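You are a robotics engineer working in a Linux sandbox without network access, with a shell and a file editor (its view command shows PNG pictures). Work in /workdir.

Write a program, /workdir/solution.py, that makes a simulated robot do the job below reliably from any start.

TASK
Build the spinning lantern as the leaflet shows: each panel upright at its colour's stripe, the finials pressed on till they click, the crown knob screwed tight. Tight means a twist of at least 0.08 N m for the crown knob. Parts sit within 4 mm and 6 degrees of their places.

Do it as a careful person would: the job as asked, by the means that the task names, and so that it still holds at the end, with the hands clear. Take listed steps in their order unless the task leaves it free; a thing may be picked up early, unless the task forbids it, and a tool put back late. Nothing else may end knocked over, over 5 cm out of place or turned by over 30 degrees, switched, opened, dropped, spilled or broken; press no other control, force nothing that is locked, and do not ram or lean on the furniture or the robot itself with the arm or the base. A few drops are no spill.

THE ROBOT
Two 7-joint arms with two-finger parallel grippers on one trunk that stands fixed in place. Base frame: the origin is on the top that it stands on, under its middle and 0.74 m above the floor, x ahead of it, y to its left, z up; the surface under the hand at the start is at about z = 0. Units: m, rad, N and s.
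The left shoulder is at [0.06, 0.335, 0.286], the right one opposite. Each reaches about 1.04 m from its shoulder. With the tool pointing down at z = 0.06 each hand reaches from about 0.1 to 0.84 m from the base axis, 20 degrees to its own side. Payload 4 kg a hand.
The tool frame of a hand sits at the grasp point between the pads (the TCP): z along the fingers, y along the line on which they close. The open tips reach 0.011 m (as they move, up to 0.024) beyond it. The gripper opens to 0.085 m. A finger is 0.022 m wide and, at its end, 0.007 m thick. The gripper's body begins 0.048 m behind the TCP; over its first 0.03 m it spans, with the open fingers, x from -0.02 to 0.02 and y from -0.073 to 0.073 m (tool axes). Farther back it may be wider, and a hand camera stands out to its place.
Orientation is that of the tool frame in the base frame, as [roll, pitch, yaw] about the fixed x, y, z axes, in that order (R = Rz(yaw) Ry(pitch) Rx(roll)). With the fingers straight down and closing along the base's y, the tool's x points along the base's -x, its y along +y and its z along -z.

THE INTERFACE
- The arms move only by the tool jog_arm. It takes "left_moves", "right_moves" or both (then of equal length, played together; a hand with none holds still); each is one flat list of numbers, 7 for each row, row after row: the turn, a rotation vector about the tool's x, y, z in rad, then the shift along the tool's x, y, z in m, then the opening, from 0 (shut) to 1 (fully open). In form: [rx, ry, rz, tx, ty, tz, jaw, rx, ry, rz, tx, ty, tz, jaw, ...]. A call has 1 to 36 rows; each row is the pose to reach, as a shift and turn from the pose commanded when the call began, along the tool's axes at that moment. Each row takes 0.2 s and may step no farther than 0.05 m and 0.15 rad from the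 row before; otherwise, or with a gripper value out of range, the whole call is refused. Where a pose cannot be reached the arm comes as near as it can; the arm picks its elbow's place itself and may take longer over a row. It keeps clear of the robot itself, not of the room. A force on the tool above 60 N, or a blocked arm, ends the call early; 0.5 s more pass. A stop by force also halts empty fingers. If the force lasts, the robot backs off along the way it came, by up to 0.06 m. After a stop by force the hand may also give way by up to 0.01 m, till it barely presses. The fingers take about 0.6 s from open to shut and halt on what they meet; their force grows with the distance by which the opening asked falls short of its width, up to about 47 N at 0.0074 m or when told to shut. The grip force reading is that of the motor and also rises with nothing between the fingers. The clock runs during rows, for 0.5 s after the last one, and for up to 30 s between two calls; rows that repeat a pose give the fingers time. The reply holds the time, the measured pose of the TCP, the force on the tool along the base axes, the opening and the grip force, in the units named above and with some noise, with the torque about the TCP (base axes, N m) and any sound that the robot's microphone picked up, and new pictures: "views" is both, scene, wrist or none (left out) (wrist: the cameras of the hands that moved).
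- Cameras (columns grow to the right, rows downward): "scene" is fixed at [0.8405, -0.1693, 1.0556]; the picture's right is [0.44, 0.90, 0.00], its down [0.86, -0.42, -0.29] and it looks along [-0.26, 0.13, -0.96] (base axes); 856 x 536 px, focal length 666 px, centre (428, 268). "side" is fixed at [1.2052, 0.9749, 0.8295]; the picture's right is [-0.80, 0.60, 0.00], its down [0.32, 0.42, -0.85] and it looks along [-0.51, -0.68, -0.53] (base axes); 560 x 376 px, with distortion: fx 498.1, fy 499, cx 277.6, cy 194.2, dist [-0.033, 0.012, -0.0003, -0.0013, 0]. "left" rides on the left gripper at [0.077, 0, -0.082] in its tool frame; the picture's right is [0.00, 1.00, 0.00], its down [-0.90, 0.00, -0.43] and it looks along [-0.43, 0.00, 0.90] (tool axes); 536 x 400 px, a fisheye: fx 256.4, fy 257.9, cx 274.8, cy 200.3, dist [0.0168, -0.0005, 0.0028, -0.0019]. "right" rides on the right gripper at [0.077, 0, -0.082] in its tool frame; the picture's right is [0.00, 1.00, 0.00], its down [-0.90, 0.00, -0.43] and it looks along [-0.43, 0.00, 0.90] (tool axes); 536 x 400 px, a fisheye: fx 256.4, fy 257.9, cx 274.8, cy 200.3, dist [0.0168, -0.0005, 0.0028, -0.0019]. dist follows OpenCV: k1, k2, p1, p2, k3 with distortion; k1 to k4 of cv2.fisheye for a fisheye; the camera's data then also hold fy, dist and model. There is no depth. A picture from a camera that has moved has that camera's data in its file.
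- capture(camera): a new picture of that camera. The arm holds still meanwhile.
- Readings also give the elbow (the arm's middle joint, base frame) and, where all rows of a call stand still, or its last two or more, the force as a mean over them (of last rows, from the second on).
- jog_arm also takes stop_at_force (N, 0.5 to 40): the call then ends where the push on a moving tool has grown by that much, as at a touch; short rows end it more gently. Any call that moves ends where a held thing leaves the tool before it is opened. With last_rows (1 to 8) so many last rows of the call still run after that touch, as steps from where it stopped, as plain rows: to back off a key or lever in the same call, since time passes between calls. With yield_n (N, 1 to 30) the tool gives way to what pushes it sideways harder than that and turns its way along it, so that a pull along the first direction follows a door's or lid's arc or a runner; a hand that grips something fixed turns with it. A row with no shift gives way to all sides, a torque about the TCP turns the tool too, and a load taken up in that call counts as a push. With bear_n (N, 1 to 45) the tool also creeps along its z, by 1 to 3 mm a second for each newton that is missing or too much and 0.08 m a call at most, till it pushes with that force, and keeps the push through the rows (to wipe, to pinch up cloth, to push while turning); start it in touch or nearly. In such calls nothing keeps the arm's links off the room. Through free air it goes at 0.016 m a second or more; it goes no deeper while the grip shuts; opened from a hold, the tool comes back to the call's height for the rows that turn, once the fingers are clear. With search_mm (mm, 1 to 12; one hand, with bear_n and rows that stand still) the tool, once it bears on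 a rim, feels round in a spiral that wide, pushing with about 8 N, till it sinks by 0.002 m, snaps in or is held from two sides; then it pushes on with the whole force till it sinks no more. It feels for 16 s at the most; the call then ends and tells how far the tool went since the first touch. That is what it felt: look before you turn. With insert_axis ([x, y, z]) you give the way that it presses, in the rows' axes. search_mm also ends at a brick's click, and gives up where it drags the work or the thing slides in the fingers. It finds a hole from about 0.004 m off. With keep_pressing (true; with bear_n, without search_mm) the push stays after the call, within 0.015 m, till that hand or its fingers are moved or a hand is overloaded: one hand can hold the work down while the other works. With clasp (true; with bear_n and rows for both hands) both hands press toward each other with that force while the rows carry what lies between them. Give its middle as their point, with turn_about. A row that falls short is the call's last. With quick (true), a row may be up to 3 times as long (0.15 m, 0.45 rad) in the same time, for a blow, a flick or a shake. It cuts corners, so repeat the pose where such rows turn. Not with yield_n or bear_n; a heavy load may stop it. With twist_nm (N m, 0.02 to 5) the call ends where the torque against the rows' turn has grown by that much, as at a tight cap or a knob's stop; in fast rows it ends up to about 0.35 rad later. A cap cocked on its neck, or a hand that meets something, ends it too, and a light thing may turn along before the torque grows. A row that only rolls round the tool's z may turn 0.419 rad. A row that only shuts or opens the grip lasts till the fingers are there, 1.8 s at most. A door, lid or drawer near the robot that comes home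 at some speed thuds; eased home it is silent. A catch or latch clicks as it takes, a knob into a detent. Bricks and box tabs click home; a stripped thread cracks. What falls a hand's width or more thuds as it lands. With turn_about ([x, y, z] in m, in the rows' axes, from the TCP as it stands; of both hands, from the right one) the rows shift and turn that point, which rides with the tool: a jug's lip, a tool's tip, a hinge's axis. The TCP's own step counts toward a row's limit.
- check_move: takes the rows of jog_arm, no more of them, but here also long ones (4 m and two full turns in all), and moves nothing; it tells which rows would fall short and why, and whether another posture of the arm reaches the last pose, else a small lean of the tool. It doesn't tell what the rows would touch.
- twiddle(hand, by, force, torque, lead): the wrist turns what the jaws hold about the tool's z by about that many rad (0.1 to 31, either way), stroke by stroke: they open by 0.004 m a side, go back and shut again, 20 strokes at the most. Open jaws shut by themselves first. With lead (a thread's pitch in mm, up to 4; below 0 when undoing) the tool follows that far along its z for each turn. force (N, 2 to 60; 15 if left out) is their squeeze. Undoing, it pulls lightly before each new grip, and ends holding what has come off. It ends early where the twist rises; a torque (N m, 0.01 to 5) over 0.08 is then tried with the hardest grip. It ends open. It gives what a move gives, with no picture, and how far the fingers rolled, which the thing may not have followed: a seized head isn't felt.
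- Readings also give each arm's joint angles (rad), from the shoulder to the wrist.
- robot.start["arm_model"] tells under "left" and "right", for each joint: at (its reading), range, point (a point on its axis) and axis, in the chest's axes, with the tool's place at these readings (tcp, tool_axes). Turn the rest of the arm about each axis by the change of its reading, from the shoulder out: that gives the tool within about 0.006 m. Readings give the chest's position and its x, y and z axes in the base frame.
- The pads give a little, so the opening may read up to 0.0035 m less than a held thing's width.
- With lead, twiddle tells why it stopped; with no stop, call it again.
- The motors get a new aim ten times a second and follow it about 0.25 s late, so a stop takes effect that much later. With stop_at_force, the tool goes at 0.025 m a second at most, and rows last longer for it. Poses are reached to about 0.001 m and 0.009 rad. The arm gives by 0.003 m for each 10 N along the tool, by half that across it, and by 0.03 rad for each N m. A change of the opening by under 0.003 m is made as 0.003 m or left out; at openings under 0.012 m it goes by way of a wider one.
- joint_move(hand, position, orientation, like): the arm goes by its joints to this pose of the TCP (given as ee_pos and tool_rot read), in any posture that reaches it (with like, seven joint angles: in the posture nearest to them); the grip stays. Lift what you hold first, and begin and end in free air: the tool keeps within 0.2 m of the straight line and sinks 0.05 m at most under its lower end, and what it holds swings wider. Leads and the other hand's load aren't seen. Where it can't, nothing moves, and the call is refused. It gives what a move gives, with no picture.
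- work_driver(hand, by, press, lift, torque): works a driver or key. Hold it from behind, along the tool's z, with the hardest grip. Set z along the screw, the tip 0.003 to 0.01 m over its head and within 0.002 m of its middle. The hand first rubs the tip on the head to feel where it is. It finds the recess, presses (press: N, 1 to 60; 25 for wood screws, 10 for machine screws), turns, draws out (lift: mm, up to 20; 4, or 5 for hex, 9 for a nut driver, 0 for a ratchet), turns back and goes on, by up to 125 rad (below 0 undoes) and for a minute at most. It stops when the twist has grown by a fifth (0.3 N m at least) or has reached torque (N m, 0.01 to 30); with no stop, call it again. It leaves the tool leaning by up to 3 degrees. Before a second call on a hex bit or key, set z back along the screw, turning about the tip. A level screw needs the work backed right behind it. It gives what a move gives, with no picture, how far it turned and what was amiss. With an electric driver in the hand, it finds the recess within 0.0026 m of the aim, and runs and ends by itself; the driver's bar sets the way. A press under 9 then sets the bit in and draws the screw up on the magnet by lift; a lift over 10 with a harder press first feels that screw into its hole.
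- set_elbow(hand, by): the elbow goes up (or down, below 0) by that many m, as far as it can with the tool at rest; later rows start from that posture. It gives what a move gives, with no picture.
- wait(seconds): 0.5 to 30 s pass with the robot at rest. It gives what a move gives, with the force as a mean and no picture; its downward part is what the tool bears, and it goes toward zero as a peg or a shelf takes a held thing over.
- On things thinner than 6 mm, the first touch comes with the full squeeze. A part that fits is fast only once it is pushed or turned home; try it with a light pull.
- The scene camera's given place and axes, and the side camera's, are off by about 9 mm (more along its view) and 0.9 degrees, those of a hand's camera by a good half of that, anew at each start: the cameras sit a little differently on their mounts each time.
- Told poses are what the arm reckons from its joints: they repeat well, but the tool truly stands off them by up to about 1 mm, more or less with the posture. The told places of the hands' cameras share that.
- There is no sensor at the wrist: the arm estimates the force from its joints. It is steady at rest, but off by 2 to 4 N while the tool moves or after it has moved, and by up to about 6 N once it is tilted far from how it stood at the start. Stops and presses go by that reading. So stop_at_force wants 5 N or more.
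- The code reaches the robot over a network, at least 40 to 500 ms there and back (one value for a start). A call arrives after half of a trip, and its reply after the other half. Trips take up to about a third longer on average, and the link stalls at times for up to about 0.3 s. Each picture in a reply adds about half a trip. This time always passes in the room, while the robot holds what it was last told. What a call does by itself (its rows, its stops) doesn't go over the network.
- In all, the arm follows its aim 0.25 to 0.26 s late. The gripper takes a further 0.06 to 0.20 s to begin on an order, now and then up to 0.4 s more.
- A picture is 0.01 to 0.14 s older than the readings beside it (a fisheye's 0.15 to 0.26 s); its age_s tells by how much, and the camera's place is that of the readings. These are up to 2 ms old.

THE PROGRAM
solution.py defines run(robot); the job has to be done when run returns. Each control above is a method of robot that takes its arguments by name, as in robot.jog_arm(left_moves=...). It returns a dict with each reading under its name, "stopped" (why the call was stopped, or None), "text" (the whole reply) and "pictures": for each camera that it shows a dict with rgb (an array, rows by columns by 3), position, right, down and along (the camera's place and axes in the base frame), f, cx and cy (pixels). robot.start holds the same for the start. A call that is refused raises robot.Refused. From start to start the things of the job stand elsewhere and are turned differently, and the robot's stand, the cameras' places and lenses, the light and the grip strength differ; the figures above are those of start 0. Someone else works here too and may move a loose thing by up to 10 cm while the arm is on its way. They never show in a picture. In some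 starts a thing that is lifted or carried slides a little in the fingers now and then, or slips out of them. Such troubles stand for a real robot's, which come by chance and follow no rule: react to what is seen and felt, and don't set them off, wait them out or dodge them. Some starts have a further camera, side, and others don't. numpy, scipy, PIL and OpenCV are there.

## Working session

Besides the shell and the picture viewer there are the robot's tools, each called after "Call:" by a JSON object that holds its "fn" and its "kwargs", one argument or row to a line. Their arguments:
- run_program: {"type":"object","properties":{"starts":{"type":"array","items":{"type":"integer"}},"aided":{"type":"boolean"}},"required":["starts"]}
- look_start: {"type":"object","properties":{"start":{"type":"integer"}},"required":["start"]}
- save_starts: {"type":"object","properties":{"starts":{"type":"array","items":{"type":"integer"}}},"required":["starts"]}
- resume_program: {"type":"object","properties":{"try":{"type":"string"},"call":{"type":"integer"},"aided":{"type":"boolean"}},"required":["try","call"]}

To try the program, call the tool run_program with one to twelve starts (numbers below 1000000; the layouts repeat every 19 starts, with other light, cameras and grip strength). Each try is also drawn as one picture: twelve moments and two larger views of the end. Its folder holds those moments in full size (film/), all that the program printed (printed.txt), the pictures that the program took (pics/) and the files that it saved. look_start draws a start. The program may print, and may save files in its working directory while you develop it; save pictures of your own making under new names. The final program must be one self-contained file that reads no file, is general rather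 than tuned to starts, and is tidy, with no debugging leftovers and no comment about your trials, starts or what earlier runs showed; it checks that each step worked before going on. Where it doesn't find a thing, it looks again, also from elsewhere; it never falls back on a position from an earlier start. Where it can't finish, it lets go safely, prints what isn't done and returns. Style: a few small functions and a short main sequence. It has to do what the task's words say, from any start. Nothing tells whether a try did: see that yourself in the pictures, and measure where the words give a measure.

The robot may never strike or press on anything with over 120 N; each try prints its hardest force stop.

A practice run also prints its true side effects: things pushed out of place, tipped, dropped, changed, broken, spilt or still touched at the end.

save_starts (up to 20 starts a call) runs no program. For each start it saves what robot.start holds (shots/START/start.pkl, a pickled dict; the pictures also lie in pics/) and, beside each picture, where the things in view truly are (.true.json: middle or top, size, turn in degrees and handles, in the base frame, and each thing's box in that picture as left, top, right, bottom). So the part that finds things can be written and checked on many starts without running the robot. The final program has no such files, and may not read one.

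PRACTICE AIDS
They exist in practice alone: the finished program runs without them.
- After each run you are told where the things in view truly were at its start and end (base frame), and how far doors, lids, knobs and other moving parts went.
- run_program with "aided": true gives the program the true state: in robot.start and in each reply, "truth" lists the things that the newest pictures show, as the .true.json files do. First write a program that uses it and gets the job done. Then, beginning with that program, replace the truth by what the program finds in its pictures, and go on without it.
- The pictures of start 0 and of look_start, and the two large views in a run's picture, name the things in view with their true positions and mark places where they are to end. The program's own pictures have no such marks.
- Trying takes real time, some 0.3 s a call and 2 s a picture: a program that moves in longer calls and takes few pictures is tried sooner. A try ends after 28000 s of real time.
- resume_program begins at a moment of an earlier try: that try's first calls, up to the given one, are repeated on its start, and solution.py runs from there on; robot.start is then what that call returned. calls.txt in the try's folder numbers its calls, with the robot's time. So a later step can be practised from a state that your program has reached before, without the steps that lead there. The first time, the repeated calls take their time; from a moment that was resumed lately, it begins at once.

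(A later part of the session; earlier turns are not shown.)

Call:
{"fn": "run_program", "kwargs": {
  "starts": [143,144,145,146,147,148,149,150,151,152,153,154]
}}

```text
start 143: the program ran to its end; ended at 1087 s after 441 calls; force stops 0; side effects: none; picture: runs/050_start143/film.png
truly, at the start (base frame, m): lantern plinth middle [0.552, 0.107, 0.013], turned -82.0 degrees; battery tea light middle [0.712, -0.179, 0.014], turned 100.0 degrees; battery tea light middle [0.665, -0.058, 0.019], turned 90.0 degrees; lantern spindle middle [0.556, 0.269, 0.068], turned 93.0 degrees; picture drum middle [0.587, -0.09, 0.028], turned 90.0 degrees; vane wheel middle [0.482, -0.052, 0.018], turned -124.0 degrees; grooved post middle [0.66, 0.275, 0.082], turned 93.0 degrees; grooved post middle [0.608, 0.272, 0.082], turned 93.0 degrees; grooved post middle [0.504, 0.267, 0.082], turned 93.0 degrees; grooved post middle [0.452, 0.264, 0.082], turned 93.0 degrees; red lantern panel middle [0.65, -0.225, 0.061], turned 90.0 degrees; yellow lantern panel middle [0.592, -0.225, 0.061], turned 90.0 degrees; green lantern panel middle [0.534, -0.225, 0.061], turned 90.0 degrees; blue lantern panel middle [0.476, -0.225, 0.061], turned 90.0 degrees; roof frame middle [0.459, 0.475, 0.023], turned 71.0 degrees; corner finial middle [0.658, 0.335, 0.019], turned 93.0 degrees
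truly, at the end (base frame, m): lantern plinth middle [0.552, 0.107, 0.013], turned -82.0 degrees; battery tea light middle [0.548, 0.135, 0.029], turned -158.0 degrees; battery tea light middle [0.556, 0.08, 0.029], turned 104.0 degrees; lantern spindle middle [0.551, 0.107, 0.068], turned 40.0 degrees; picture drum middle [0.552, 0.107, 0.091], turned 81.0 degrees; vane wheel middle [0.552, 0.107, 0.121], turned -74.0 degrees; grooved post middle [0.49, 0.155, 0.081], turned 97.0 degrees; grooved post middle [0.614, 0.06, 0.081], turned 99.0 degrees; grooved post middle [0.599, 0.169, 0.081], turned 98.0 degrees; grooved post middle [0.505, 0.046, 0.081], turned 99.0 degrees; red lantern panel middle [0.497, 0.101, 0.079], turned -83.0 degrees; yellow lantern panel middle [0.559, 0.053, 0.079], turned -173.0 degrees; green lantern panel middle [0.607, 0.115, 0.079], turned -82.0 degrees; blue lantern panel middle [0.544, 0.162, 0.079], turned -172.0 degrees; roof frame middle [0.552, 0.108, 0.151], turned 8.0 degrees; corner finial middle [0.505, 0.046, 0.153], turned 103.0 degrees

start 144: the program ran to its end; ended at 1320 s after 513 calls; force stops 0; side effects: none; picture: runs/050_start144/film.png
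truly, at the start (base frame, m): lantern plinth middle [0.51, 0.009, 0.013], turned 100.0 degrees; battery tea light middle [0.705, -0.267, 0.016], turned 1.0 degrees; battery tea light middle [0.706, -0.137, 0.015], turned 19.0 degrees; lantern spindle middle [0.556, 0.171, 0.068], turned 88.0 degrees; picture drum middle [0.621, -0.138, 0.028], turned -76.0 degrees; vane wheel middle [0.492, -0.16, 0.018], turned -145.0 degrees; grooved post middle [0.66, 0.168, 0.082], turned 88.0 degrees; grooved post middle [0.608, 0.17, 0.082], turned 88.0 degrees; grooved post middle [0.504, 0.173, 0.082], turned 88.0 degrees; grooved post middle [0.452, 0.174, 0.082], turned 88.0 degrees; red lantern panel middle [0.65, -0.325, 0.061], turned 90.0 degrees; yellow lantern panel middle [0.592, -0.325, 0.061], turned 90.0 degrees; green lantern panel middle [0.534, -0.325, 0.061], turned 90.0 degrees; blue lantern panel middle [0.476, -0.325, 0.061], turned 90.0 degrees; roof frame middle [0.456, 0.361, 0.023], turned 15.0 degrees; corner finial middle [0.624, 0.24, 0.016], turned -129.0 degrees
truly, at the end (base frame, m): lantern plinth middle [0.51, 0.009, 0.013], turned 100.0 degrees; battery tea light middle [0.515, -0.019, 0.029], turned 104.0 degrees; battery tea light middle [0.506, 0.036, 0.029], turned 103.0 degrees; lantern spindle middle [0.51, 0.009, 0.068], turned 74.0 degrees; picture drum middle [0.511, 0.009, 0.091], turned -54.0 degrees; vane wheel middle [0.511, 0.01, 0.121], turned -116.0 degrees; grooved post middle [0.447, 0.054, 0.081], turned 10.0 degrees; grooved post middle [0.574, -0.036, 0.081], turned 10.0 degrees; grooved post middle [0.465, -0.055, 0.081], turned 12.0 degrees; grooved post middle [0.555, 0.072, 0.081], turned 101.0 degrees; red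 lantern panel middle [0.565, 0.019, 0.079], turned 100.0 degrees; yellow lantern panel middle [0.501, 0.063, 0.079], turned -170.0 degrees; green lantern panel middle [0.456, 0.0, 0.079], turned 99.0 degrees; blue lantern panel middle [0.52, -0.045, 0.079], turned 10.0 degrees; roof frame middle [0.511, 0.01, 0.151], turned 10.0 degrees; corner finial middle [0.465, -0.055, 0.153], turned 62.0 degrees

start 145: the program ran to its end; ended at 1230 s after 517 calls; force stops 0; side effects: none; picture: runs/050_start145/film.png
truly, at the start (base frame, m): lantern plinth middle [0.555, 0.077, 0.013], turned 89.0 degrees; battery tea light middle [0.705, -0.122, 0.016], turned -44.0 degrees; battery tea light middle [0.712, -0.243, 0.014], turned 155.0 degrees; lantern spindle middle [0.565, 0.216, 0.068], turned 92.0 degrees; picture drum middle [0.627, -0.059, 0.025], turned -104.0 degrees; vane wheel middle [0.478, -0.103, 0.018], turned -52.0 degrees; grooved post middle [0.669, 0.22, 0.082], turned 92.0 degrees; grooved post middle [0.617, 0.218, 0.082], turned 92.0 degrees; grooved post middle [0.513, 0.214, 0.082], turned 92.0 degrees; grooved post middle [0.461, 0.212, 0.082], turned 92.0 degrees; red lantern panel middle [0.65, -0.275, 0.061], turned 90.0 degrees; yellow lantern panel middle [0.592, -0.275, 0.061], turned 90.0 degrees; green lantern panel middle [0.534, -0.275, 0.061], turned 90.0 degrees; blue lantern panel middle [0.476, -0.275, 0.061], turned 90.0 degrees; roof frame middle [0.461, 0.394, 0.023], turned -168.0 degrees; corner finial middle [0.643, 0.258, 0.016], turned 60.0 degrees
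truly, at the end (base frame, m): lantern plinth middle [0.555, 0.077, 0.013], turned 89.0 degrees; battery tea light middle [0.556, 0.105, 0.029], turned -39.0 degrees; battery tea light middle [0.554, 0.049, 0.029], turned -92.0 degrees; lantern spindle middle [0.555, 0.077, 0.068], turned 32.0 degrees; picture drum middle [0.555, 0.078, 0.091], turned -151.0 degrees; vane wheel middle [0.555, 0.077, 0.121], turned 19.0 degrees; grooved post middle [0.608, 0.021, 0.081], turned 90.0 degrees; grooved post middle [0.611, 0.131, 0.081], turned 88.0 degrees; grooved post middle [0.501, 0.134, 0.081], turned 90.0 degrees; grooved post middle [0.498, 0.023, 0.081], turned 90.0 degrees; red lantern panel middle [0.61, 0.076, 0.079], turned -91.0 degrees; yellow lantern panel middle [0.556, 0.133, 0.079], turned 179.0 degrees; green lantern panel middle [0.5, 0.079, 0.079], turned 89.0 degrees; blue lantern panel middle [0.554, 0.022, 0.079], turned 179.0 degrees; roof frame middle [0.555, 0.078, 0.151], turned 178.0 degrees; corner finial middle [0.501, 0.134, 0.153], turned 87.0 degrees

start 146: the program ran to its end; ended at 1253 s after 459 calls; force stops 0; side effects: none; picture: runs/050_start146/film.png
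truly, at the start (base frame, m): lantern plinth middle [0.568, 0.111, 0.013], turned 165.0 degrees; battery tea light middle [0.704, -0.277, 0.016], turned -13.0 degrees; battery tea light middle [0.705, -0.21, 0.016], turned 71.0 degrees; lantern spindle middle [0.565, 0.27, 0.068], turned 90.0 degrees; picture drum middle [0.632, -0.064, 0.028], turned 90.0 degrees; vane wheel middle [0.487, -0.09, 0.018], turned 90.0 degrees; grooved post middle [0.669, 0.27, 0.082], turned 90.0 degrees; grooved post middle [0.617, 0.27, 0.082], turned 90.0 degrees; grooved post middle [0.513, 0.27, 0.082], turned 90.0 degrees; grooved post middle [0.461, 0.27, 0.082], turned 90.0 degrees; red lantern panel middle [0.65, -0.225, 0.061], turned 90.0 degrees; yellow lantern panel middle [0.592, -0.225, 0.061], turned 90.0 degrees; green lantern panel middle [0.534, -0.225, 0.061], turned 90.0 degrees; blue lantern panel middle [0.476, -0.225, 0.061], turned 90.0 degrees; roof frame middle [0.456, 0.472, 0.023], turned -159.0 degrees; corner finial middle [0.67, 0.33, 0.019], turned 90.0 degrees
truly, at the end (base frame, m): lantern plinth middle [0.568, 0.111, 0.013], turned 165.0 degrees; battery tea light middle [0.541, 0.119, 0.029], turned 24.0 degrees; battery tea light middle [0.595, 0.104, 0.029], turned 4.0 degrees; lantern spindle middle [0.568, 0.111, 0.068], turned 35.0 degrees; picture drum middle [0.569, 0.112, 0.091], turned 116.0 degrees; vane wheel middle [0.568, 0.111, 0.121], turned 157.0 degrees; grooved post middle [0.528, 0.178, 0.081], turned 75.0 degrees; grooved post middle [0.607, 0.044, 0.081], turned 77.0 degrees; grooved post middle [0.635, 0.15, 0.081], turned 76.0 degrees; grooved post middle [0.5, 0.072, 0.081], turned 76.0 degrees; red lantern panel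 middle [0.581, 0.164, 0.079], turned 166.0 degrees; yellow lantern panel middle [0.514, 0.125, 0.079], turned -104.0 degrees; green lantern panel middle [0.553, 0.057, 0.079], turned 165.0 degrees; blue lantern panel middle [0.621, 0.097, 0.079], turned -105.0 degrees; roof frame middle [0.567, 0.112, 0.151], turned 165.0 degrees; corner finial middle [0.607, 0.043, 0.153], turned 108.0 degrees

start 147: the program ran to its end; ended at 1217 s after 435 calls; force stops 0; side effects: none; picture: runs/050_start147/film.png
truly, at the start (base frame, m): lantern plinth middle [0.546, 0.014, 0.013], turned -7.0 degrees; battery tea light middle [0.693, -0.232, 0.019], turned -177.0 degrees; battery tea light middle [0.703, -0.17, 0.019], turned 43.0 degrees; lantern spindle middle [0.557, 0.168, 0.068], turned 88.0 degrees; picture drum middle [0.612, -0.172, 0.028], turned -177.0 degrees; vane wheel middle [0.513, -0.143, 0.018], turned -165.0 degrees; grooved post middle [0.661, 0.165, 0.082], turned 88.0 degrees; grooved post middle [0.609, 0.167, 0.082], turned 88.0 degrees; grooved post middle [0.505, 0.169, 0.082], turned 88.0 degrees; grooved post middle [0.453, 0.171, 0.082], turned 88.0 degrees; red lantern panel middle [0.683, -0.32, 0.061], turned 89.0 degrees; yellow lantern panel middle [0.625, -0.319, 0.061], turned 89.0 degrees; green lantern panel middle [0.567, -0.318, 0.061], turned 89.0 degrees; blue lantern panel middle [0.509, -0.316, 0.061], turned 89.0 degrees; roof frame middle [0.48, 0.359, 0.023], turned -144.0 degrees; corner finial middle [0.663, 0.225, 0.019], turned 88.0 degrees
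truly, at the end (base frame, m): lantern plinth middle [0.546, 0.015, 0.013], turned -7.0 degrees; battery tea light middle [0.518, 0.019, 0.029], turned -77.0 degrees; battery tea light middle [0.574, 0.011, 0.029], turned 45.0 degrees; lantern spindle middle [0.546, 0.015, 0.068], turned 18.0 degrees; picture drum middle [0.546, 0.015, 0.091], turned -96.0 degrees; vane wheel middle [0.546, 0.015, 0.121], turned -164.0 degrees; grooved post middle [0.498, 0.077, 0.081], turned 83.0 degrees; grooved post middle [0.593, -0.047, 0.081], turned 85.0 degrees; grooved post middle [0.607, 0.062, 0.081], turned 82.0 degrees; grooved post middle [0.484, -0.033, 0.081], turned 85.0 degrees; red lantern panel middle [0.539, -0.04, 0.079], turned 172.0 degrees; yellow lantern panel middle [0.601, 0.008, 0.079], turned -98.0 degrees; green lantern panel middle [0.553, 0.069, 0.079], turned 172.0 degrees; blue lantern panel middle [0.491, 0.023, 0.079], turned 82.0 degrees; roof frame middle [0.546, 0.016, 0.151], turned 173.0 degrees; corner finial middle [0.484, -0.033, 0.153], turned 64.0 degrees

start 148: the program ran to its end; ended at 1358 s after 534 calls; force stops 0; side effects: none; picture: runs/050_start148/film.png
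truly, at the start (base frame, m): lantern plinth middle [0.57, 0.019, 0.013], turned 165.0 degrees; battery tea light middle [0.695, -0.384, 0.015], turned 20.0 degrees; battery tea light middle [0.67, -0.186, 0.019], turned 22.0 degrees; lantern spindle middle [0.552, 0.168, 0.068], turned 88.0 degrees; picture drum middle [0.594, -0.136, 0.028], turned -138.0 degrees; vane wheel middle [0.495, -0.141, 0.018], turned 162.0 degrees; grooved post middle [0.656, 0.164, 0.082], turned 88.0 degrees; grooved post middle [0.604, 0.166, 0.082], turned 88.0 degrees; grooved post middle [0.5, 0.169, 0.082], turned 88.0 degrees; grooved post middle [0.448, 0.171, 0.082], turned 88.0 degrees; red lantern panel middle [0.642, -0.325, 0.061], turned 87.0 degrees; yellow lantern panel middle [0.584, -0.322, 0.061], turned 87.0 degrees; green lantern panel middle [0.526, -0.319, 0.061], turned 87.0 degrees; blue lantern panel middle [0.468, -0.316, 0.061], turned 87.0 degrees; roof frame middle [0.51, 0.364, 0.023], turned 70.0 degrees; corner finial middle [0.659, 0.224, 0.019], turned 88.0 degrees
truly, at the end (base frame, m): lantern plinth middle [0.57, 0.019, 0.013], turned 165.0 degrees; battery tea light middle [0.598, 0.012, 0.029], turned 6.0 degrees; battery tea light middle [0.544, 0.026, 0.029], turned 40.0 degrees; lantern spindle middle [0.57, 0.019, 0.068], turned 80.0 degrees; picture drum middle [0.57, 0.02, 0.091], turned -140.0 degrees; vane wheel middle [0.57, 0.019, 0.121], turned 172.0 degrees; grooved post middle [0.637, 0.058, 0.081], turned 77.0 degrees; grooved post middle [0.609, -0.048, 0.081], turned 77.0 degrees; grooved post middle [0.503, -0.021, 0.081], turned 77.0 degrees; grooved post middle [0.53, 0.086, 0.081], turned 75.0 degrees; red lantern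 panel middle [0.583, 0.072, 0.079], turned 166.0 degrees; yellow lantern panel middle [0.516, 0.033, 0.079], turned 75.0 degrees; green lantern panel middle [0.555, -0.034, 0.079], turned -14.0 degrees; blue lantern panel middle [0.624, 0.006, 0.079], turned -104.0 degrees; roof frame middle [0.57, 0.02, 0.151], turned -15.0 degrees; corner finial middle [0.53, 0.086, 0.153], turned -133.0 degrees

start 149: the program ran to its end; ended at 1184 s after 473 calls; force stops 0; side effects: none; picture: runs/050_start149/film.png
truly, at the start (base frame, m): lantern plinth middle [0.499, 0.002, 0.013], turned 103.0 degrees; battery tea light middle [0.647, -0.403, 0.011], turned -113.0 degrees; battery tea light middle [0.705, -0.23, 0.015], turned -89.0 degrees; lantern spindle middle [0.563, 0.162, 0.068], turned 89.0 degrees; picture drum middle [0.582, -0.142, 0.028], turned -16.0 degrees; vane wheel middle [0.486, -0.153, 0.018], turned 159.0 degrees; grooved post middle [0.667, 0.159, 0.082], turned 89.0 degrees; grooved post middle [0.615, 0.161, 0.082], turned 89.0 degrees; grooved post middle [0.511, 0.163, 0.082], turned 89.0 degrees; grooved post middle [0.459, 0.165, 0.082], turned 89.0 degrees; red lantern panel middle [0.648, -0.318, 0.061], turned 89.0 degrees; yellow lantern panel middle [0.59, -0.318, 0.061], turned 89.0 degrees; green lantern panel middle [0.532, -0.317, 0.061], turned 89.0 degrees; blue lantern panel middle [0.474, -0.316, 0.061], turned 89.0 degrees; roof frame middle [0.483, 0.337, 0.023], turned 104.0 degrees; corner finial middle [0.656, 0.224, 0.016], turned -94.0 degrees
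truly, at the end (base frame, m): lantern plinth middle [0.499, 0.002, 0.013], turned 103.0 degrees; battery tea light middle [0.494, 0.03, 0.029], turned -46.0 degrees; battery tea light middle [0.506, -0.025, 0.029], turned 0.0 degrees; lantern spindle middle [0.499, 0.002, 0.068], turned -150.0 degrees; picture drum middle [0.5, 0.003, 0.091], turned 6.0 degrees; vane wheel middle [0.5, 0.002, 0.121], turned -106.0 degrees; grooved post middle [0.434, 0.044, 0.081], turned 12.0 degrees; grooved post middle [0.541, 0.068, 0.081], turned 102.0 degrees; grooved post middle [0.565, -0.04, 0.081], turned 13.0 degrees; grooved post middle [0.457, -0.064, 0.081], turned 14.0 degrees; red lantern panel middle [0.553, 0.013, 0.079], turned -78.0 degrees; yellow lantern panel middle [0.488, 0.056, 0.079], turned 12.0 degrees; green lantern panel middle [0.445, -0.009, 0.079], turned 102.0 degrees; blue lantern panel middle [0.511, -0.052, 0.079], turned 12.0 degrees; roof frame middle [0.5, 0.002, 0.151], turned 103.0 degrees; corner finial middle [0.541, 0.068, 0.153], turned -157.0 degrees

start 150: the program ran to its end; ended at 1303 s after 498 calls; force stops 0; side effects: none; picture: runs/050_start150/film.png
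truly, at the start (base frame, m): lantern plinth middle [0.498, -0.002, 0.013], turned 90.0 degrees; battery tea light middle [0.693, -0.253, 0.019], turned -31.0 degrees; battery tea light middle [0.675, -0.162, 0.019], turned 0.0 degrees; lantern spindle middle [0.573, 0.164, 0.068], turned 94.0 degrees; picture drum middle [0.587, -0.19, 0.028], turned 90.0 degrees; vane wheel middle [0.448, -0.142, 0.018], turned -159.0 degrees; grooved post middle [0.676, 0.171, 0.082], turned 94.0 degrees; grooved post middle [0.624, 0.168, 0.082], turned 94.0 degrees; grooved post middle [0.521, 0.161, 0.082], turned 94.0 degrees; grooved post middle [0.469, 0.157, 0.082], turned 94.0 degrees; red lantern panel middle [0.65, -0.325, 0.061], turned 90.0 degrees; yellow lantern panel middle [0.592, -0.325, 0.061], turned 90.0 degrees; green lantern panel middle [0.534, -0.325, 0.061], turned 90.0 degrees; blue lantern panel middle [0.476, -0.325, 0.061], turned 90.0 degrees; roof frame middle [0.486, 0.347, 0.023], turned -73.0 degrees; corner finial middle [0.669, 0.214, 0.016], turned -173.0 degrees
truly, at the end (base frame, m): lantern plinth middle [0.498, -0.002, 0.013], turned 90.0 degrees; battery tea light middle [0.499, -0.029, 0.029], turned 30.0 degrees; battery tea light middle [0.498, 0.027, 0.029], turned 62.0 degrees; lantern spindle middle [0.498, -0.001, 0.068], turned -160.0 degrees; picture drum middle [0.498, -0.001, 0.091], turned 115.0 degrees; vane wheel middle [0.497, -0.001, 0.121], turned -126.0 degrees; grooved post middle [0.553, -0.056, 0.081], turned 2.0 degrees; grooved post middle [0.442, 0.053, 0.081], turned 90.0 degrees; grooved post middle [0.552, 0.054, 0.081], turned 90.0 degrees; grooved post middle [0.443, -0.057, 0.081], turned 1.0 degrees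; red lantern panel middle [0.553, -0.001, 0.079], turned 90.0 degrees; yellow lantern panel middle [0.497, 0.054, 0.079], turned -180.0 degrees; green lantern panel middle [0.443, -0.001, 0.079], turned 90.0 degrees; blue lantern panel middle [0.498, -0.057, 0.079], turned 0.0 degrees; roof frame middle [0.498, -0.001, 0.151], turned -89.0 degrees; corner finial middle [0.442, 0.053, 0.153], turned 63.0 degrees

start 151: the program ran to its end; ended at 1213 s after 470 calls; force stops 0; side effects: none; picture: runs/050_start151/film.png
truly, at the start (base frame, m): lantern plinth middle [0.493, 0.022, 0.013], turned 101.0 degrees; battery tea light middle [0.622, -0.217, 0.019], turned -172.0 degrees; battery tea light middle [0.559, -0.233, 0.019], turned 95.0 degrees; lantern spindle middle [0.565, 0.17, 0.068], turned 90.0 degrees; picture drum middle [0.649, -0.082, 0.02], turned -4.0 degrees; vane wheel middle [0.505, -0.148, 0.018], turned 44.0 degrees; grooved post middle [0.669, 0.17, 0.082], turned 90.0 degrees; grooved post middle [0.617, 0.17, 0.082], turned 90.0 degrees; grooved post middle [0.513, 0.17, 0.082], turned 90.0 degrees; grooved post middle [0.461, 0.17, 0.082], turned 90.0 degrees; red lantern panel middle [0.65, -0.325, 0.061], turned 90.0 degrees; yellow lantern panel middle [0.592, -0.325, 0.061], turned 90.0 degrees; green lantern panel middle [0.534, -0.325, 0.061], turned 90.0 degrees; blue lantern panel middle [0.476, -0.325, 0.061], turned 90.0 degrees; roof frame middle [0.466, 0.333, 0.023], turned 87.0 degrees; corner finial middle [0.67, 0.23, 0.019], turned 90.0 degrees
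truly, at the end (base frame, m): lantern plinth middle [0.493, 0.022, 0.013], turned 101.0 degrees; battery tea light middle [0.487, 0.049, 0.029], turned 124.0 degrees; battery tea light middle [0.499, -0.005, 0.029], turned 64.0 degrees; lantern spindle middle [0.493, 0.022, 0.068], turned 95.0 degrees; picture drum middle [0.493, 0.022, 0.091], turned 5.0 degrees; vane wheel middle [0.493, 0.022, 0.121], turned 63.0 degrees; grooved post middle [0.429, 0.066, 0.081], turned 11.0 degrees; grooved post middle [0.557, -0.022, 0.081], turned 12.0 degrees; grooved post middle [0.449, -0.042, 0.081], turned 11.0 degrees; grooved post middle [0.537, 0.086, 0.081], turned 101.0 degrees; red lantern panel middle [0.547, 0.032, 0.079], turned 101.0 degrees; yellow lantern panel middle [0.482, 0.076, 0.079], turned -170.0 degrees; green lantern panel middle [0.439, 0.012, 0.079], turned 100.0 degrees; blue lantern panel middle [0.503, -0.033, 0.079], turned 10.0 degrees; roof frame middle [0.493, 0.022, 0.151], turned 101.0 degrees; corner finial middle [0.449, -0.042, 0.153], turned 52.0 degrees

start 152: the program ran to its end; ended at 1141 s after 456 calls; force stops 0; side effects: none; picture: runs/050_start152/film.png
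truly, at the start (base frame, m): lantern plinth middle [0.578, -0.002, 0.013], turned -10.0 degrees; battery tea light middle [0.665, -0.22, 0.019], turned 90.0 degrees; battery tea light middle [0.707, -0.144, 0.015], turned 28.0 degrees; lantern spindle middle [0.534, 0.158, 0.068], turned 89.0 degrees; picture drum middle [0.588, -0.147, 0.028], turned -58.0 degrees; vane wheel middle [0.487, -0.19, 0.018], turned 90.0 degrees; grooved post middle [0.638, 0.156, 0.082], turned 89.0 degrees; grooved post middle [0.586, 0.157, 0.082], turned 89.0 degrees; grooved post middle [0.482, 0.16, 0.082], turned 89.0 degrees; grooved post middle [0.43, 0.161, 0.082], turned 89.0 degrees; red lantern panel middle [0.65, -0.325, 0.061], turned 90.0 degrees; yellow lantern panel middle [0.592, -0.325, 0.061], turned 90.0 degrees; green lantern panel middle [0.534, -0.325, 0.061], turned 90.0 degrees; blue lantern panel middle [0.476, -0.325, 0.061], turned 90.0 degrees; roof frame middle [0.482, 0.391, 0.023], turned -143.0 degrees; corner finial middle [0.641, 0.216, 0.019], turned 89.0 degrees
truly, at the end (base frame, m): lantern plinth middle [0.578, -0.002, 0.013], turned -10.0 degrees; battery tea light middle [0.606, -0.007, 0.029], turned 172.0 degrees; battery tea light middle [0.551, 0.002, 0.029], turned 7.0 degrees; lantern spindle middle [0.578, -0.002, 0.068], turned 21.0 degrees; picture drum middle [0.578, -0.002, 0.091], turned -37.0 degrees; vane wheel middle [0.579, -0.003, 0.121], turned 150.0 degrees; grooved post middle [0.624, -0.066, 0.081], turned 82.0 degrees; grooved post middle [0.642, 0.043, 0.081], turned 80.0 degrees; grooved post middle [0.534, 0.062, 0.081], turned 80.0 degrees; grooved post middle [0.515, -0.047, 0.081], turned 82.0 degrees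; red lantern panel middle [0.569, -0.057, 0.079], turned 170.0 degrees; yellow lantern panel middle [0.633, -0.011, 0.079], turned -99.0 degrees; green lantern panel middle [0.588, 0.052, 0.079], turned 170.0 degrees; blue lantern panel middle [0.524, 0.008, 0.079], turned 80.0 degrees; roof frame middle [0.578, -0.002, 0.151], turned 81.0 degrees; corner finial middle [0.624, -0.066, 0.153], turned 106.0 degrees

start 153: the program ran to its end; ended at 1147 s after 453 calls; force stops 0; side effects: none; picture: runs/050_start153/film.png
truly, at the start (base frame, m): lantern plinth middle [0.541, 0.108, 0.013], turned -58.0 degrees; battery tea light middle [0.444, -0.274, 0.016], turned 33.0 degrees; battery tea light middle [0.669, -0.111, 0.019], turned -17.0 degrees; lantern spindle middle [0.565, 0.27, 0.068], turned 90.0 degrees; picture drum middle [0.6, -0.087, 0.028], turned 91.0 degrees; vane wheel middle [0.466, -0.074, 0.018], turned 86.0 degrees; grooved post middle [0.669, 0.27, 0.082], turned 90.0 degrees; grooved post middle [0.617, 0.27, 0.082], turned 90.0 degrees; grooved post middle [0.513, 0.27, 0.082], turned 90.0 degrees; grooved post middle [0.461, 0.27, 0.082], turned 90.0 degrees; red lantern panel middle [0.666, -0.22, 0.061], turned 91.0 degrees; yellow lantern panel middle [0.608, -0.222, 0.061], turned 91.0 degrees; green lantern panel middle [0.55, -0.223, 0.061], turned 91.0 degrees; blue lantern panel middle [0.492, -0.224, 0.061], turned 91.0 degrees; roof frame middle [0.48, 0.479, 0.023], turned -144.0 degrees; corner finial middle [0.67, 0.33, 0.019], turned 90.0 degrees
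truly, at the end (base frame, m): lantern plinth middle [0.541, 0.108, 0.013], turned -58.0 degrees; battery tea light middle [0.526, 0.132, 0.029], turned -9.0 degrees; battery tea light middle [0.557, 0.085, 0.029], turned 71.0 degrees; lantern spindle middle [0.541, 0.108, 0.068], turned 37.0 degrees; picture drum middle [0.541, 0.108, 0.091], turned 128.0 degrees; vane wheel middle [0.541, 0.108, 0.121], turned 160.0 degrees; grooved post middle [0.465, 0.125, 0.081], turned 33.0 degrees; grooved post middle [0.524, 0.032, 0.081], turned 32.0 degrees; grooved post middle [0.617, 0.091, 0.081], turned 34.0 degrees; grooved post middle [0.558, 0.184, 0.081], turned 33.0 degrees; red lantern panel middle [0.494, 0.079, 0.079], turned 122.0 degrees; yellow lantern panel middle [0.57, 0.061, 0.079], turned -148.0 degrees; green lantern panel middle [0.588, 0.137, 0.079], turned 122.0 degrees; blue lantern panel middle [0.511, 0.155, 0.079], turned -148.0 degrees; roof frame middle [0.541, 0.108, 0.151], turned -147.0 degrees; corner finial middle [0.558, 0.184, 0.153], turned 75.0 degrees

start 154: the program ran to its end; ended at 1158 s after 481 calls; force stops 0; side effects: none; picture: runs/050_start154/film.png
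truly, at the start (base frame, m): lantern plinth middle [0.605, 0.013, 0.013], turned 18.0 degrees; battery tea light middle [0.704, -0.327, 0.016], turned -134.0 degrees; battery tea light middle [0.683, -0.226, 0.019], turned 95.0 degrees; lantern spindle middle [0.547, 0.165, 0.068], turned 89.0 degrees; picture drum middle [0.587, -0.19, 0.028], turned 90.0 degrees; vane wheel middle [0.501, -0.176, 0.018], turned 71.0 degrees; grooved post middle [0.651, 0.163, 0.082], turned 89.0 degrees; grooved post middle [0.599, 0.164, 0.082], turned 89.0 degrees; grooved post middle [0.495, 0.166, 0.082], turned 89.0 degrees; grooved post middle [0.443, 0.167, 0.082], turned 89.0 degrees; red lantern panel middle [0.65, -0.325, 0.061], turned 90.0 degrees; yellow lantern panel middle [0.592, -0.325, 0.061], turned 90.0 degrees; green lantern panel middle [0.534, -0.325, 0.061], turned 90.0 degrees; blue lantern panel middle [0.476, -0.325, 0.061], turned 90.0 degrees; roof frame middle [0.468, 0.355, 0.023], turned -79.0 degrees; corner finial middle [0.653, 0.223, 0.019], turned 89.0 degrees
truly, at the end (base frame, m): lantern plinth middle [0.605, 0.013, 0.013], turned 18.0 degrees; battery tea light middle [0.579, 0.005, 0.029], turned 153.0 degrees; battery tea light middle [0.632, 0.021, 0.029], turned -164.0 degrees; lantern spindle middle [0.605, 0.013, 0.068], turned 43.0 degrees; picture drum middle [0.605, 0.013, 0.091], turned 123.0 degrees; vane wheel middle [0.605, 0.013, 0.121], turned 28.0 degrees; grooved post middle [0.674, -0.023, 0.081], turned 20.0 degrees; grooved post middle [0.569, -0.056, 0.081], turned 20.0 degrees; grooved post middle [0.641, 0.082, 0.081], turned 18.0 degrees; grooved post middle [0.536, 0.049, 0.081], turned 19.0 degrees;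 red lantern panel middle [0.622, -0.04, 0.079], turned -163.0 degrees; yellow lantern panel middle [0.657, 0.03, 0.079], turned -72.0 degrees; green lantern panel middle [0.589, 0.066, 0.079], turned -163.0 degrees; blue lantern panel middle [0.553, -0.003, 0.079], turned 107.0 degrees; roof frame middle [0.605, 0.013, 0.151], turned 107.0 degrees; corner finial middle [0.641, 0.082, 0.153], turned 74.0 degrees
```

```bash
cd /workdir; cmp solution.py dev/final_050.py && echo same; for d in runs/050_*; do echo "$(basename $d) printed=[$(cat $d/printed.txt | tr '\n' ' ')]"; done; ls runs/050_start143 runs/050_start143/film; head -5 runs/050_start143/calls.txt | cut -c1-260; grep -n twiddle runs/050_start143/calls.txt | cut -c1-300; python3 - <<'EOF'
from PIL import Image, ImageDraw
import glob
D=sorted(glob.glob('/workdir/runs/050_*'))
print(Image.open(D[0]+'/film.png').size)
G=Image.new('RGB',(4*480,3*300))
for k,d in enumerate(D):
    im=Image.open(d+'/film.png').convert('RGB').crop((960,400,1280,600)).resize((480,300),Image.LANCZOS)
    ImageDraw.Draw(im).text((4,286),d[-3:],fill=(255,0,255))
    G.paste(im,(k%4*480,k//4*300))
G.save('/tmp/end050.png')
EOF
```

```text
same
050_start143 printed=[]
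050_start144 printed=[]
050_start145 printed=[]
050_start146 printed=[]
050_start147 printed=[]
050_start148 printed=[]
050_start149 printed=[]
050_start150 printed=[]
050_start151 printed=[]
050_start152 printed=[]
050_start153 printed=[]
050_start154 printed=[]
runs/050_start143:
calls.txt
film
film.png
pics
printed.txt
solution.py

runs/050_start143/film:
00_0s.png
01_34s.png
02_72s.png
03_95s.png
04_173s.png
05_245s.png
06_341s.png
07_475s.png
08_662s.png
09_779s.png
10_961s.png
11_1087s.png
1 2.5 s jog_arm
2 4.7 s jog_arm
3 6.9 s jog_arm
4 9.4 s jog_arm
5 10.8 s set_elbow
432:432 961.4 s twiddle
433:433 1020.8 s twiddle
434:434 1074.4 s twiddle
(1280, 1000)
```

View /tmp/end050.png

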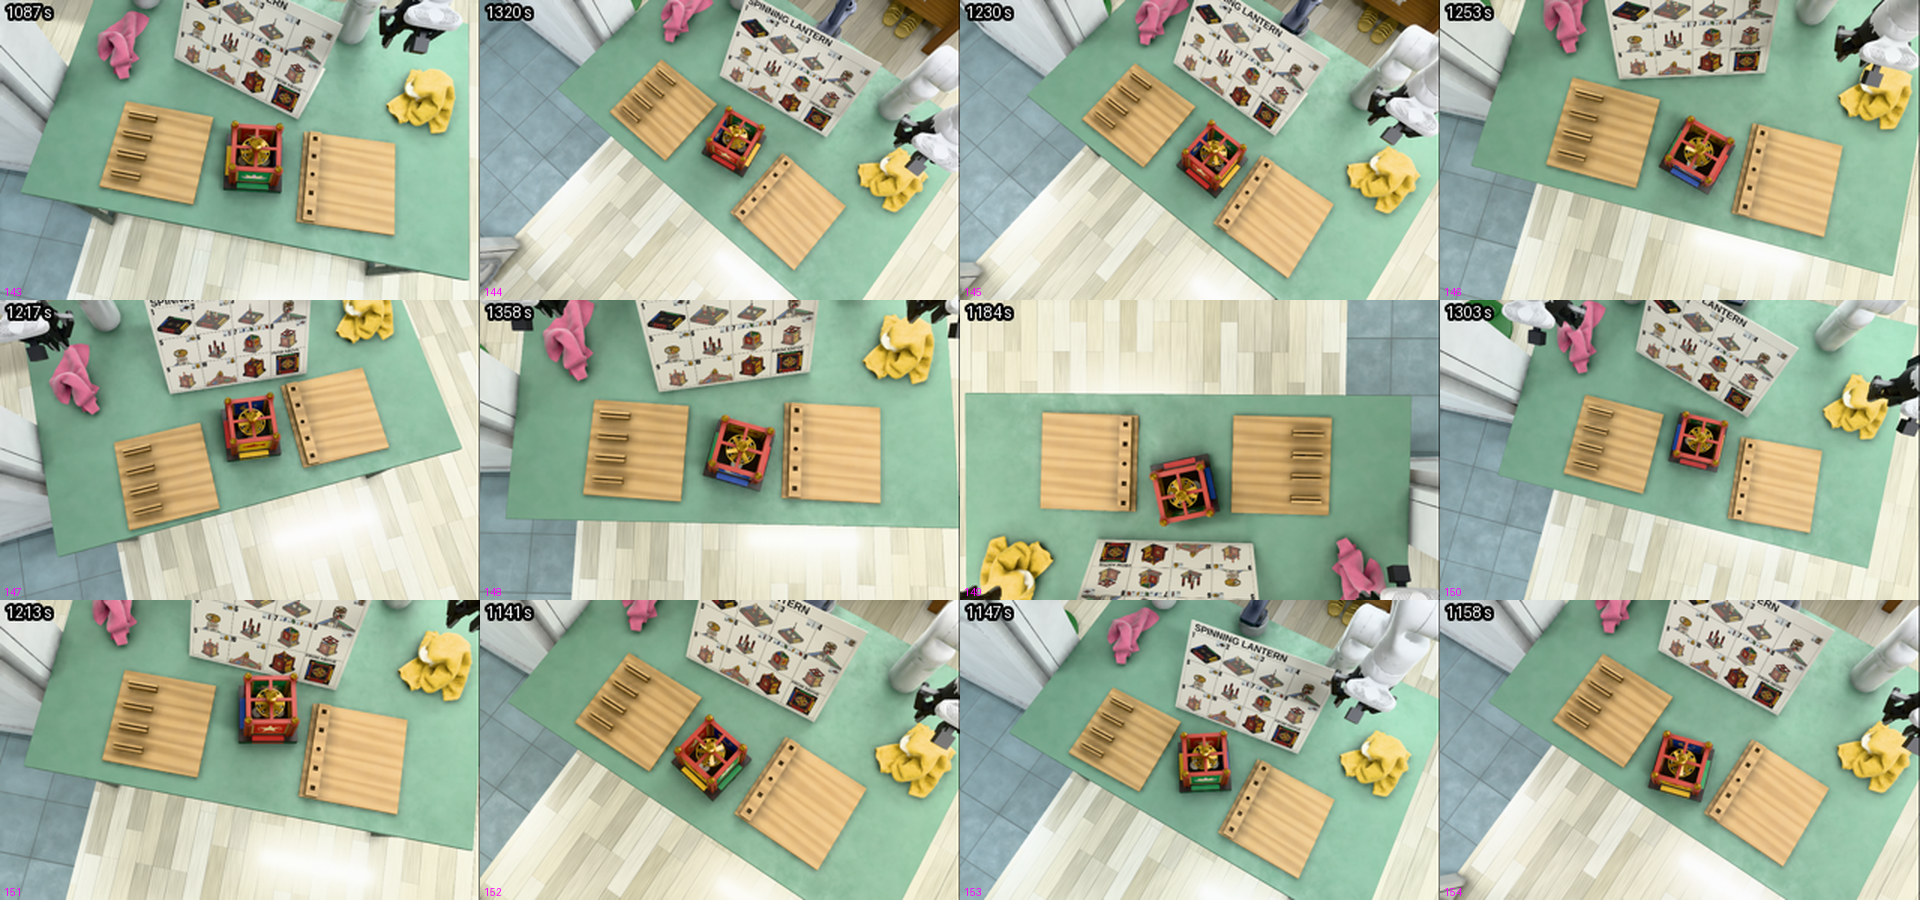

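```bash
cd /workdir; python3 - <<'EOF'
import glob,json,cv2,numpy as np,os
D=sorted(glob.glob('/workdir/runs/050_*'))
P={143:(.552,.107),144:(.51,.009),145:(.555,.077),146:(.568,.111),147:(.546,.015),148:(.57,.019),149:(.499,.002),150:(.498,-.002),151:(.493,.022),152:(.578,-.002),153:(.541,.108),154:(.605,.013)}
C={143:(253,155),144:(258,140),145:(252,158),146:(265,155),147:(252,128),148:(260,153),149:(224,190),150:(261,141),151:(268,107),152:(232,155),153:(245,163),154:(244,165)}
G=np.zeros((3*400,4*400,3),np.uint8)
for k,d in enumerate(D):
    n=int(d[-3:]); im=cv2.imread(sorted(glob.glob(d+'/film/*.png'))[-1]); s=im.shape[1]/480
    c=np.array(C[n])*s; z=400/(105*s)
    t=cv2.warpAffine(im,np.array([[z,0,200-z*c[0]],[0,z,200-z*c[1]]]),(400,400),flags=cv2.INTER_CUBIC)
    cv2.putText(t,str(n),(5,22),0,.7,(255,255,255),2); G[k//4*400:k//4*400+400,k%4*400:k%4*400+400]=t
    calls=[l.split()[3] for l in open(d+'/calls.txt')]
    print(n,'calls',len(calls),'captures',calls.count('capture'),'twiddles',calls.count('twiddle'),'pics',len(glob.glob(d+'/pics/*.png')))
cv2.imwrite('/tmp/zoom050.png',G)
EOF
ls runs/050_start148/pics | head -8; cat runs/050_start148/pics/$(ls runs/050_start148/pics | grep json | tail -1) | head -c 700
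```

```text
143 calls 441 captures 105 twiddles 3 pics 109
144 calls 513 captures 113 twiddles 3 pics 117
145 calls 517 captures 117 twiddles 3 pics 121
146 calls 459 captures 105 twiddles 3 pics 109
147 calls 435 captures 105 twiddles 3 pics 109
148 calls 534 captures 124 twiddles 3 pics 128
149 calls 473 captures 106 twiddles 3 pics 110
150 calls 498 captures 106 twiddles 3 pics 110
151 calls 470 captures 114 twiddles 3 pics 118
152 calls 456 captures 102 twiddles 3 pics 106
153 calls 453 captures 105 twiddles 3 pics 109
154 calls 481 captures 113 twiddles 3 pics 117
000_left.json
000_left.png
000_right.json
000_right.png
000_scene.json
000_scene.png
000_side.json
000_side.png
{"position": [0.6064, -0.0011, 0.3025], "right": [-0.4931, -0.8701, 0.0023], "down": [-0.7837, 0.4452, 0.4332], "along": [-0.3779, 0.2118, -0.9013], "f": 256.4, "cx": 274.8, "cy": 200.3, "fy": 257.9, "dist": [0.0168, -0.0005, 0.0028, -0.0019], "model": "fisheye", "age_s": 0.175}
```

View /tmp/zoom050.png

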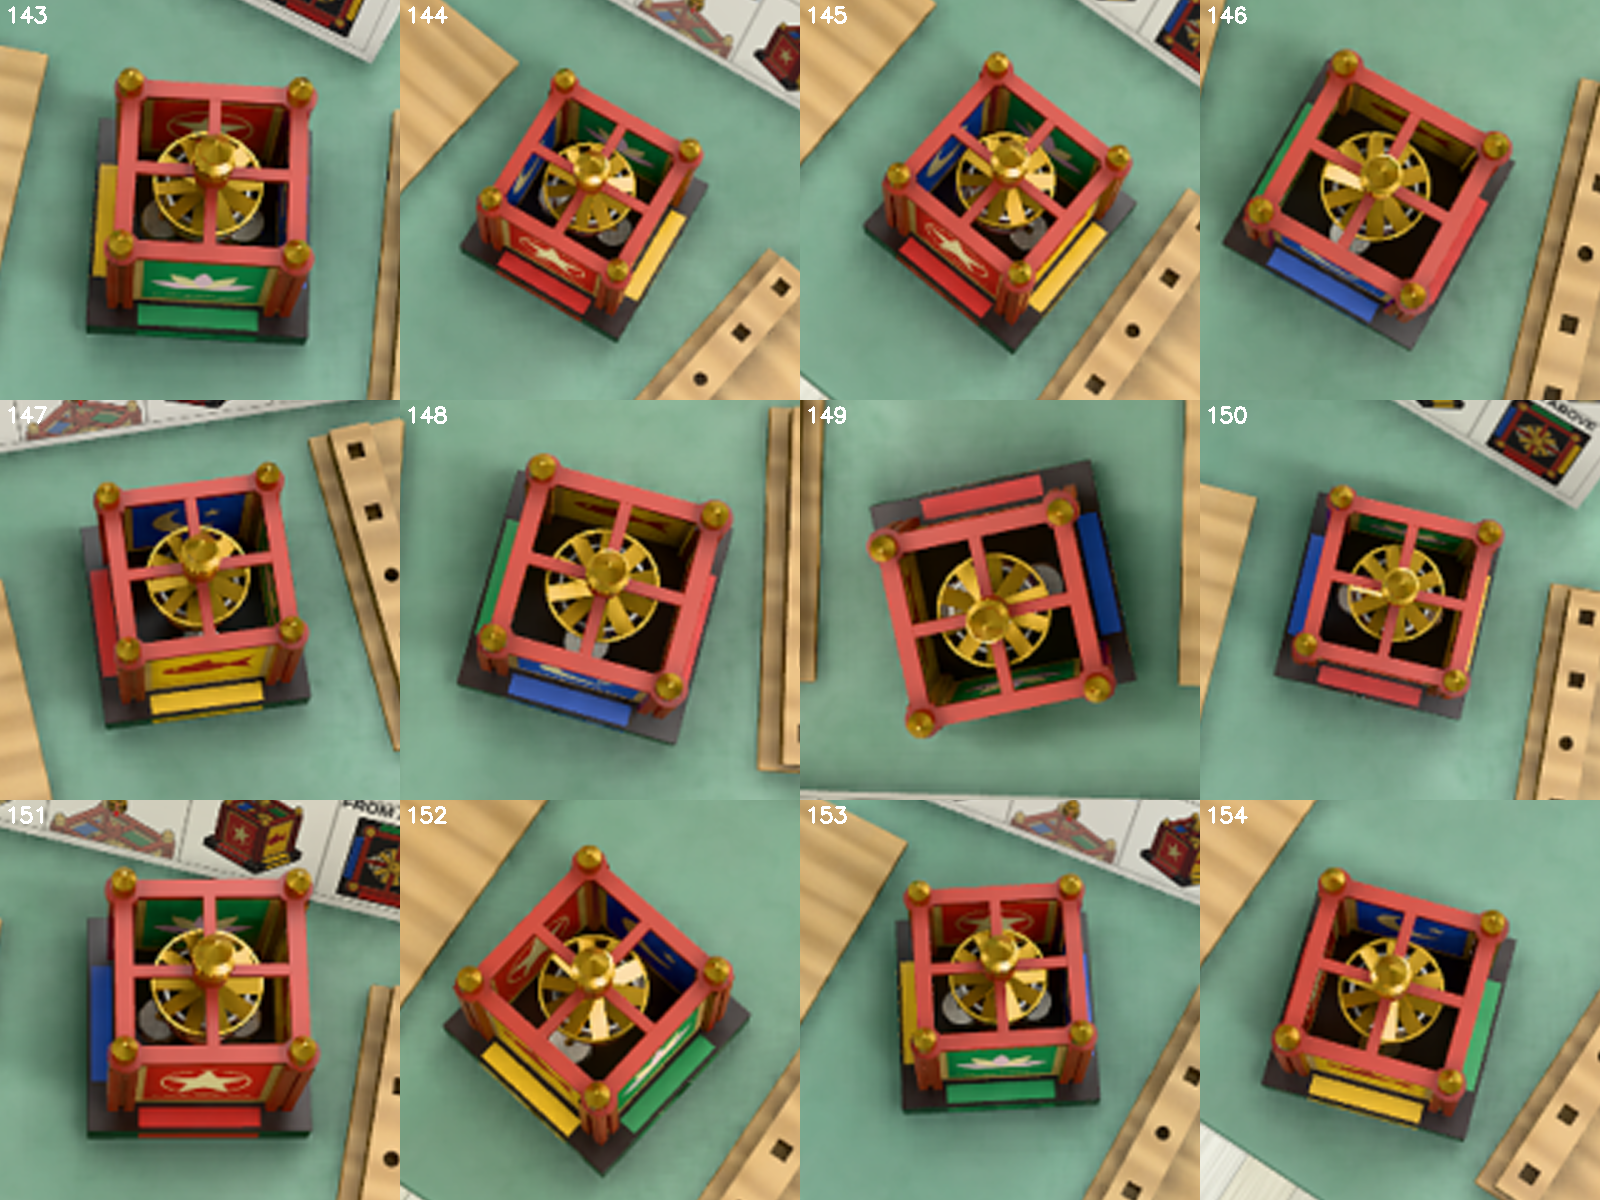

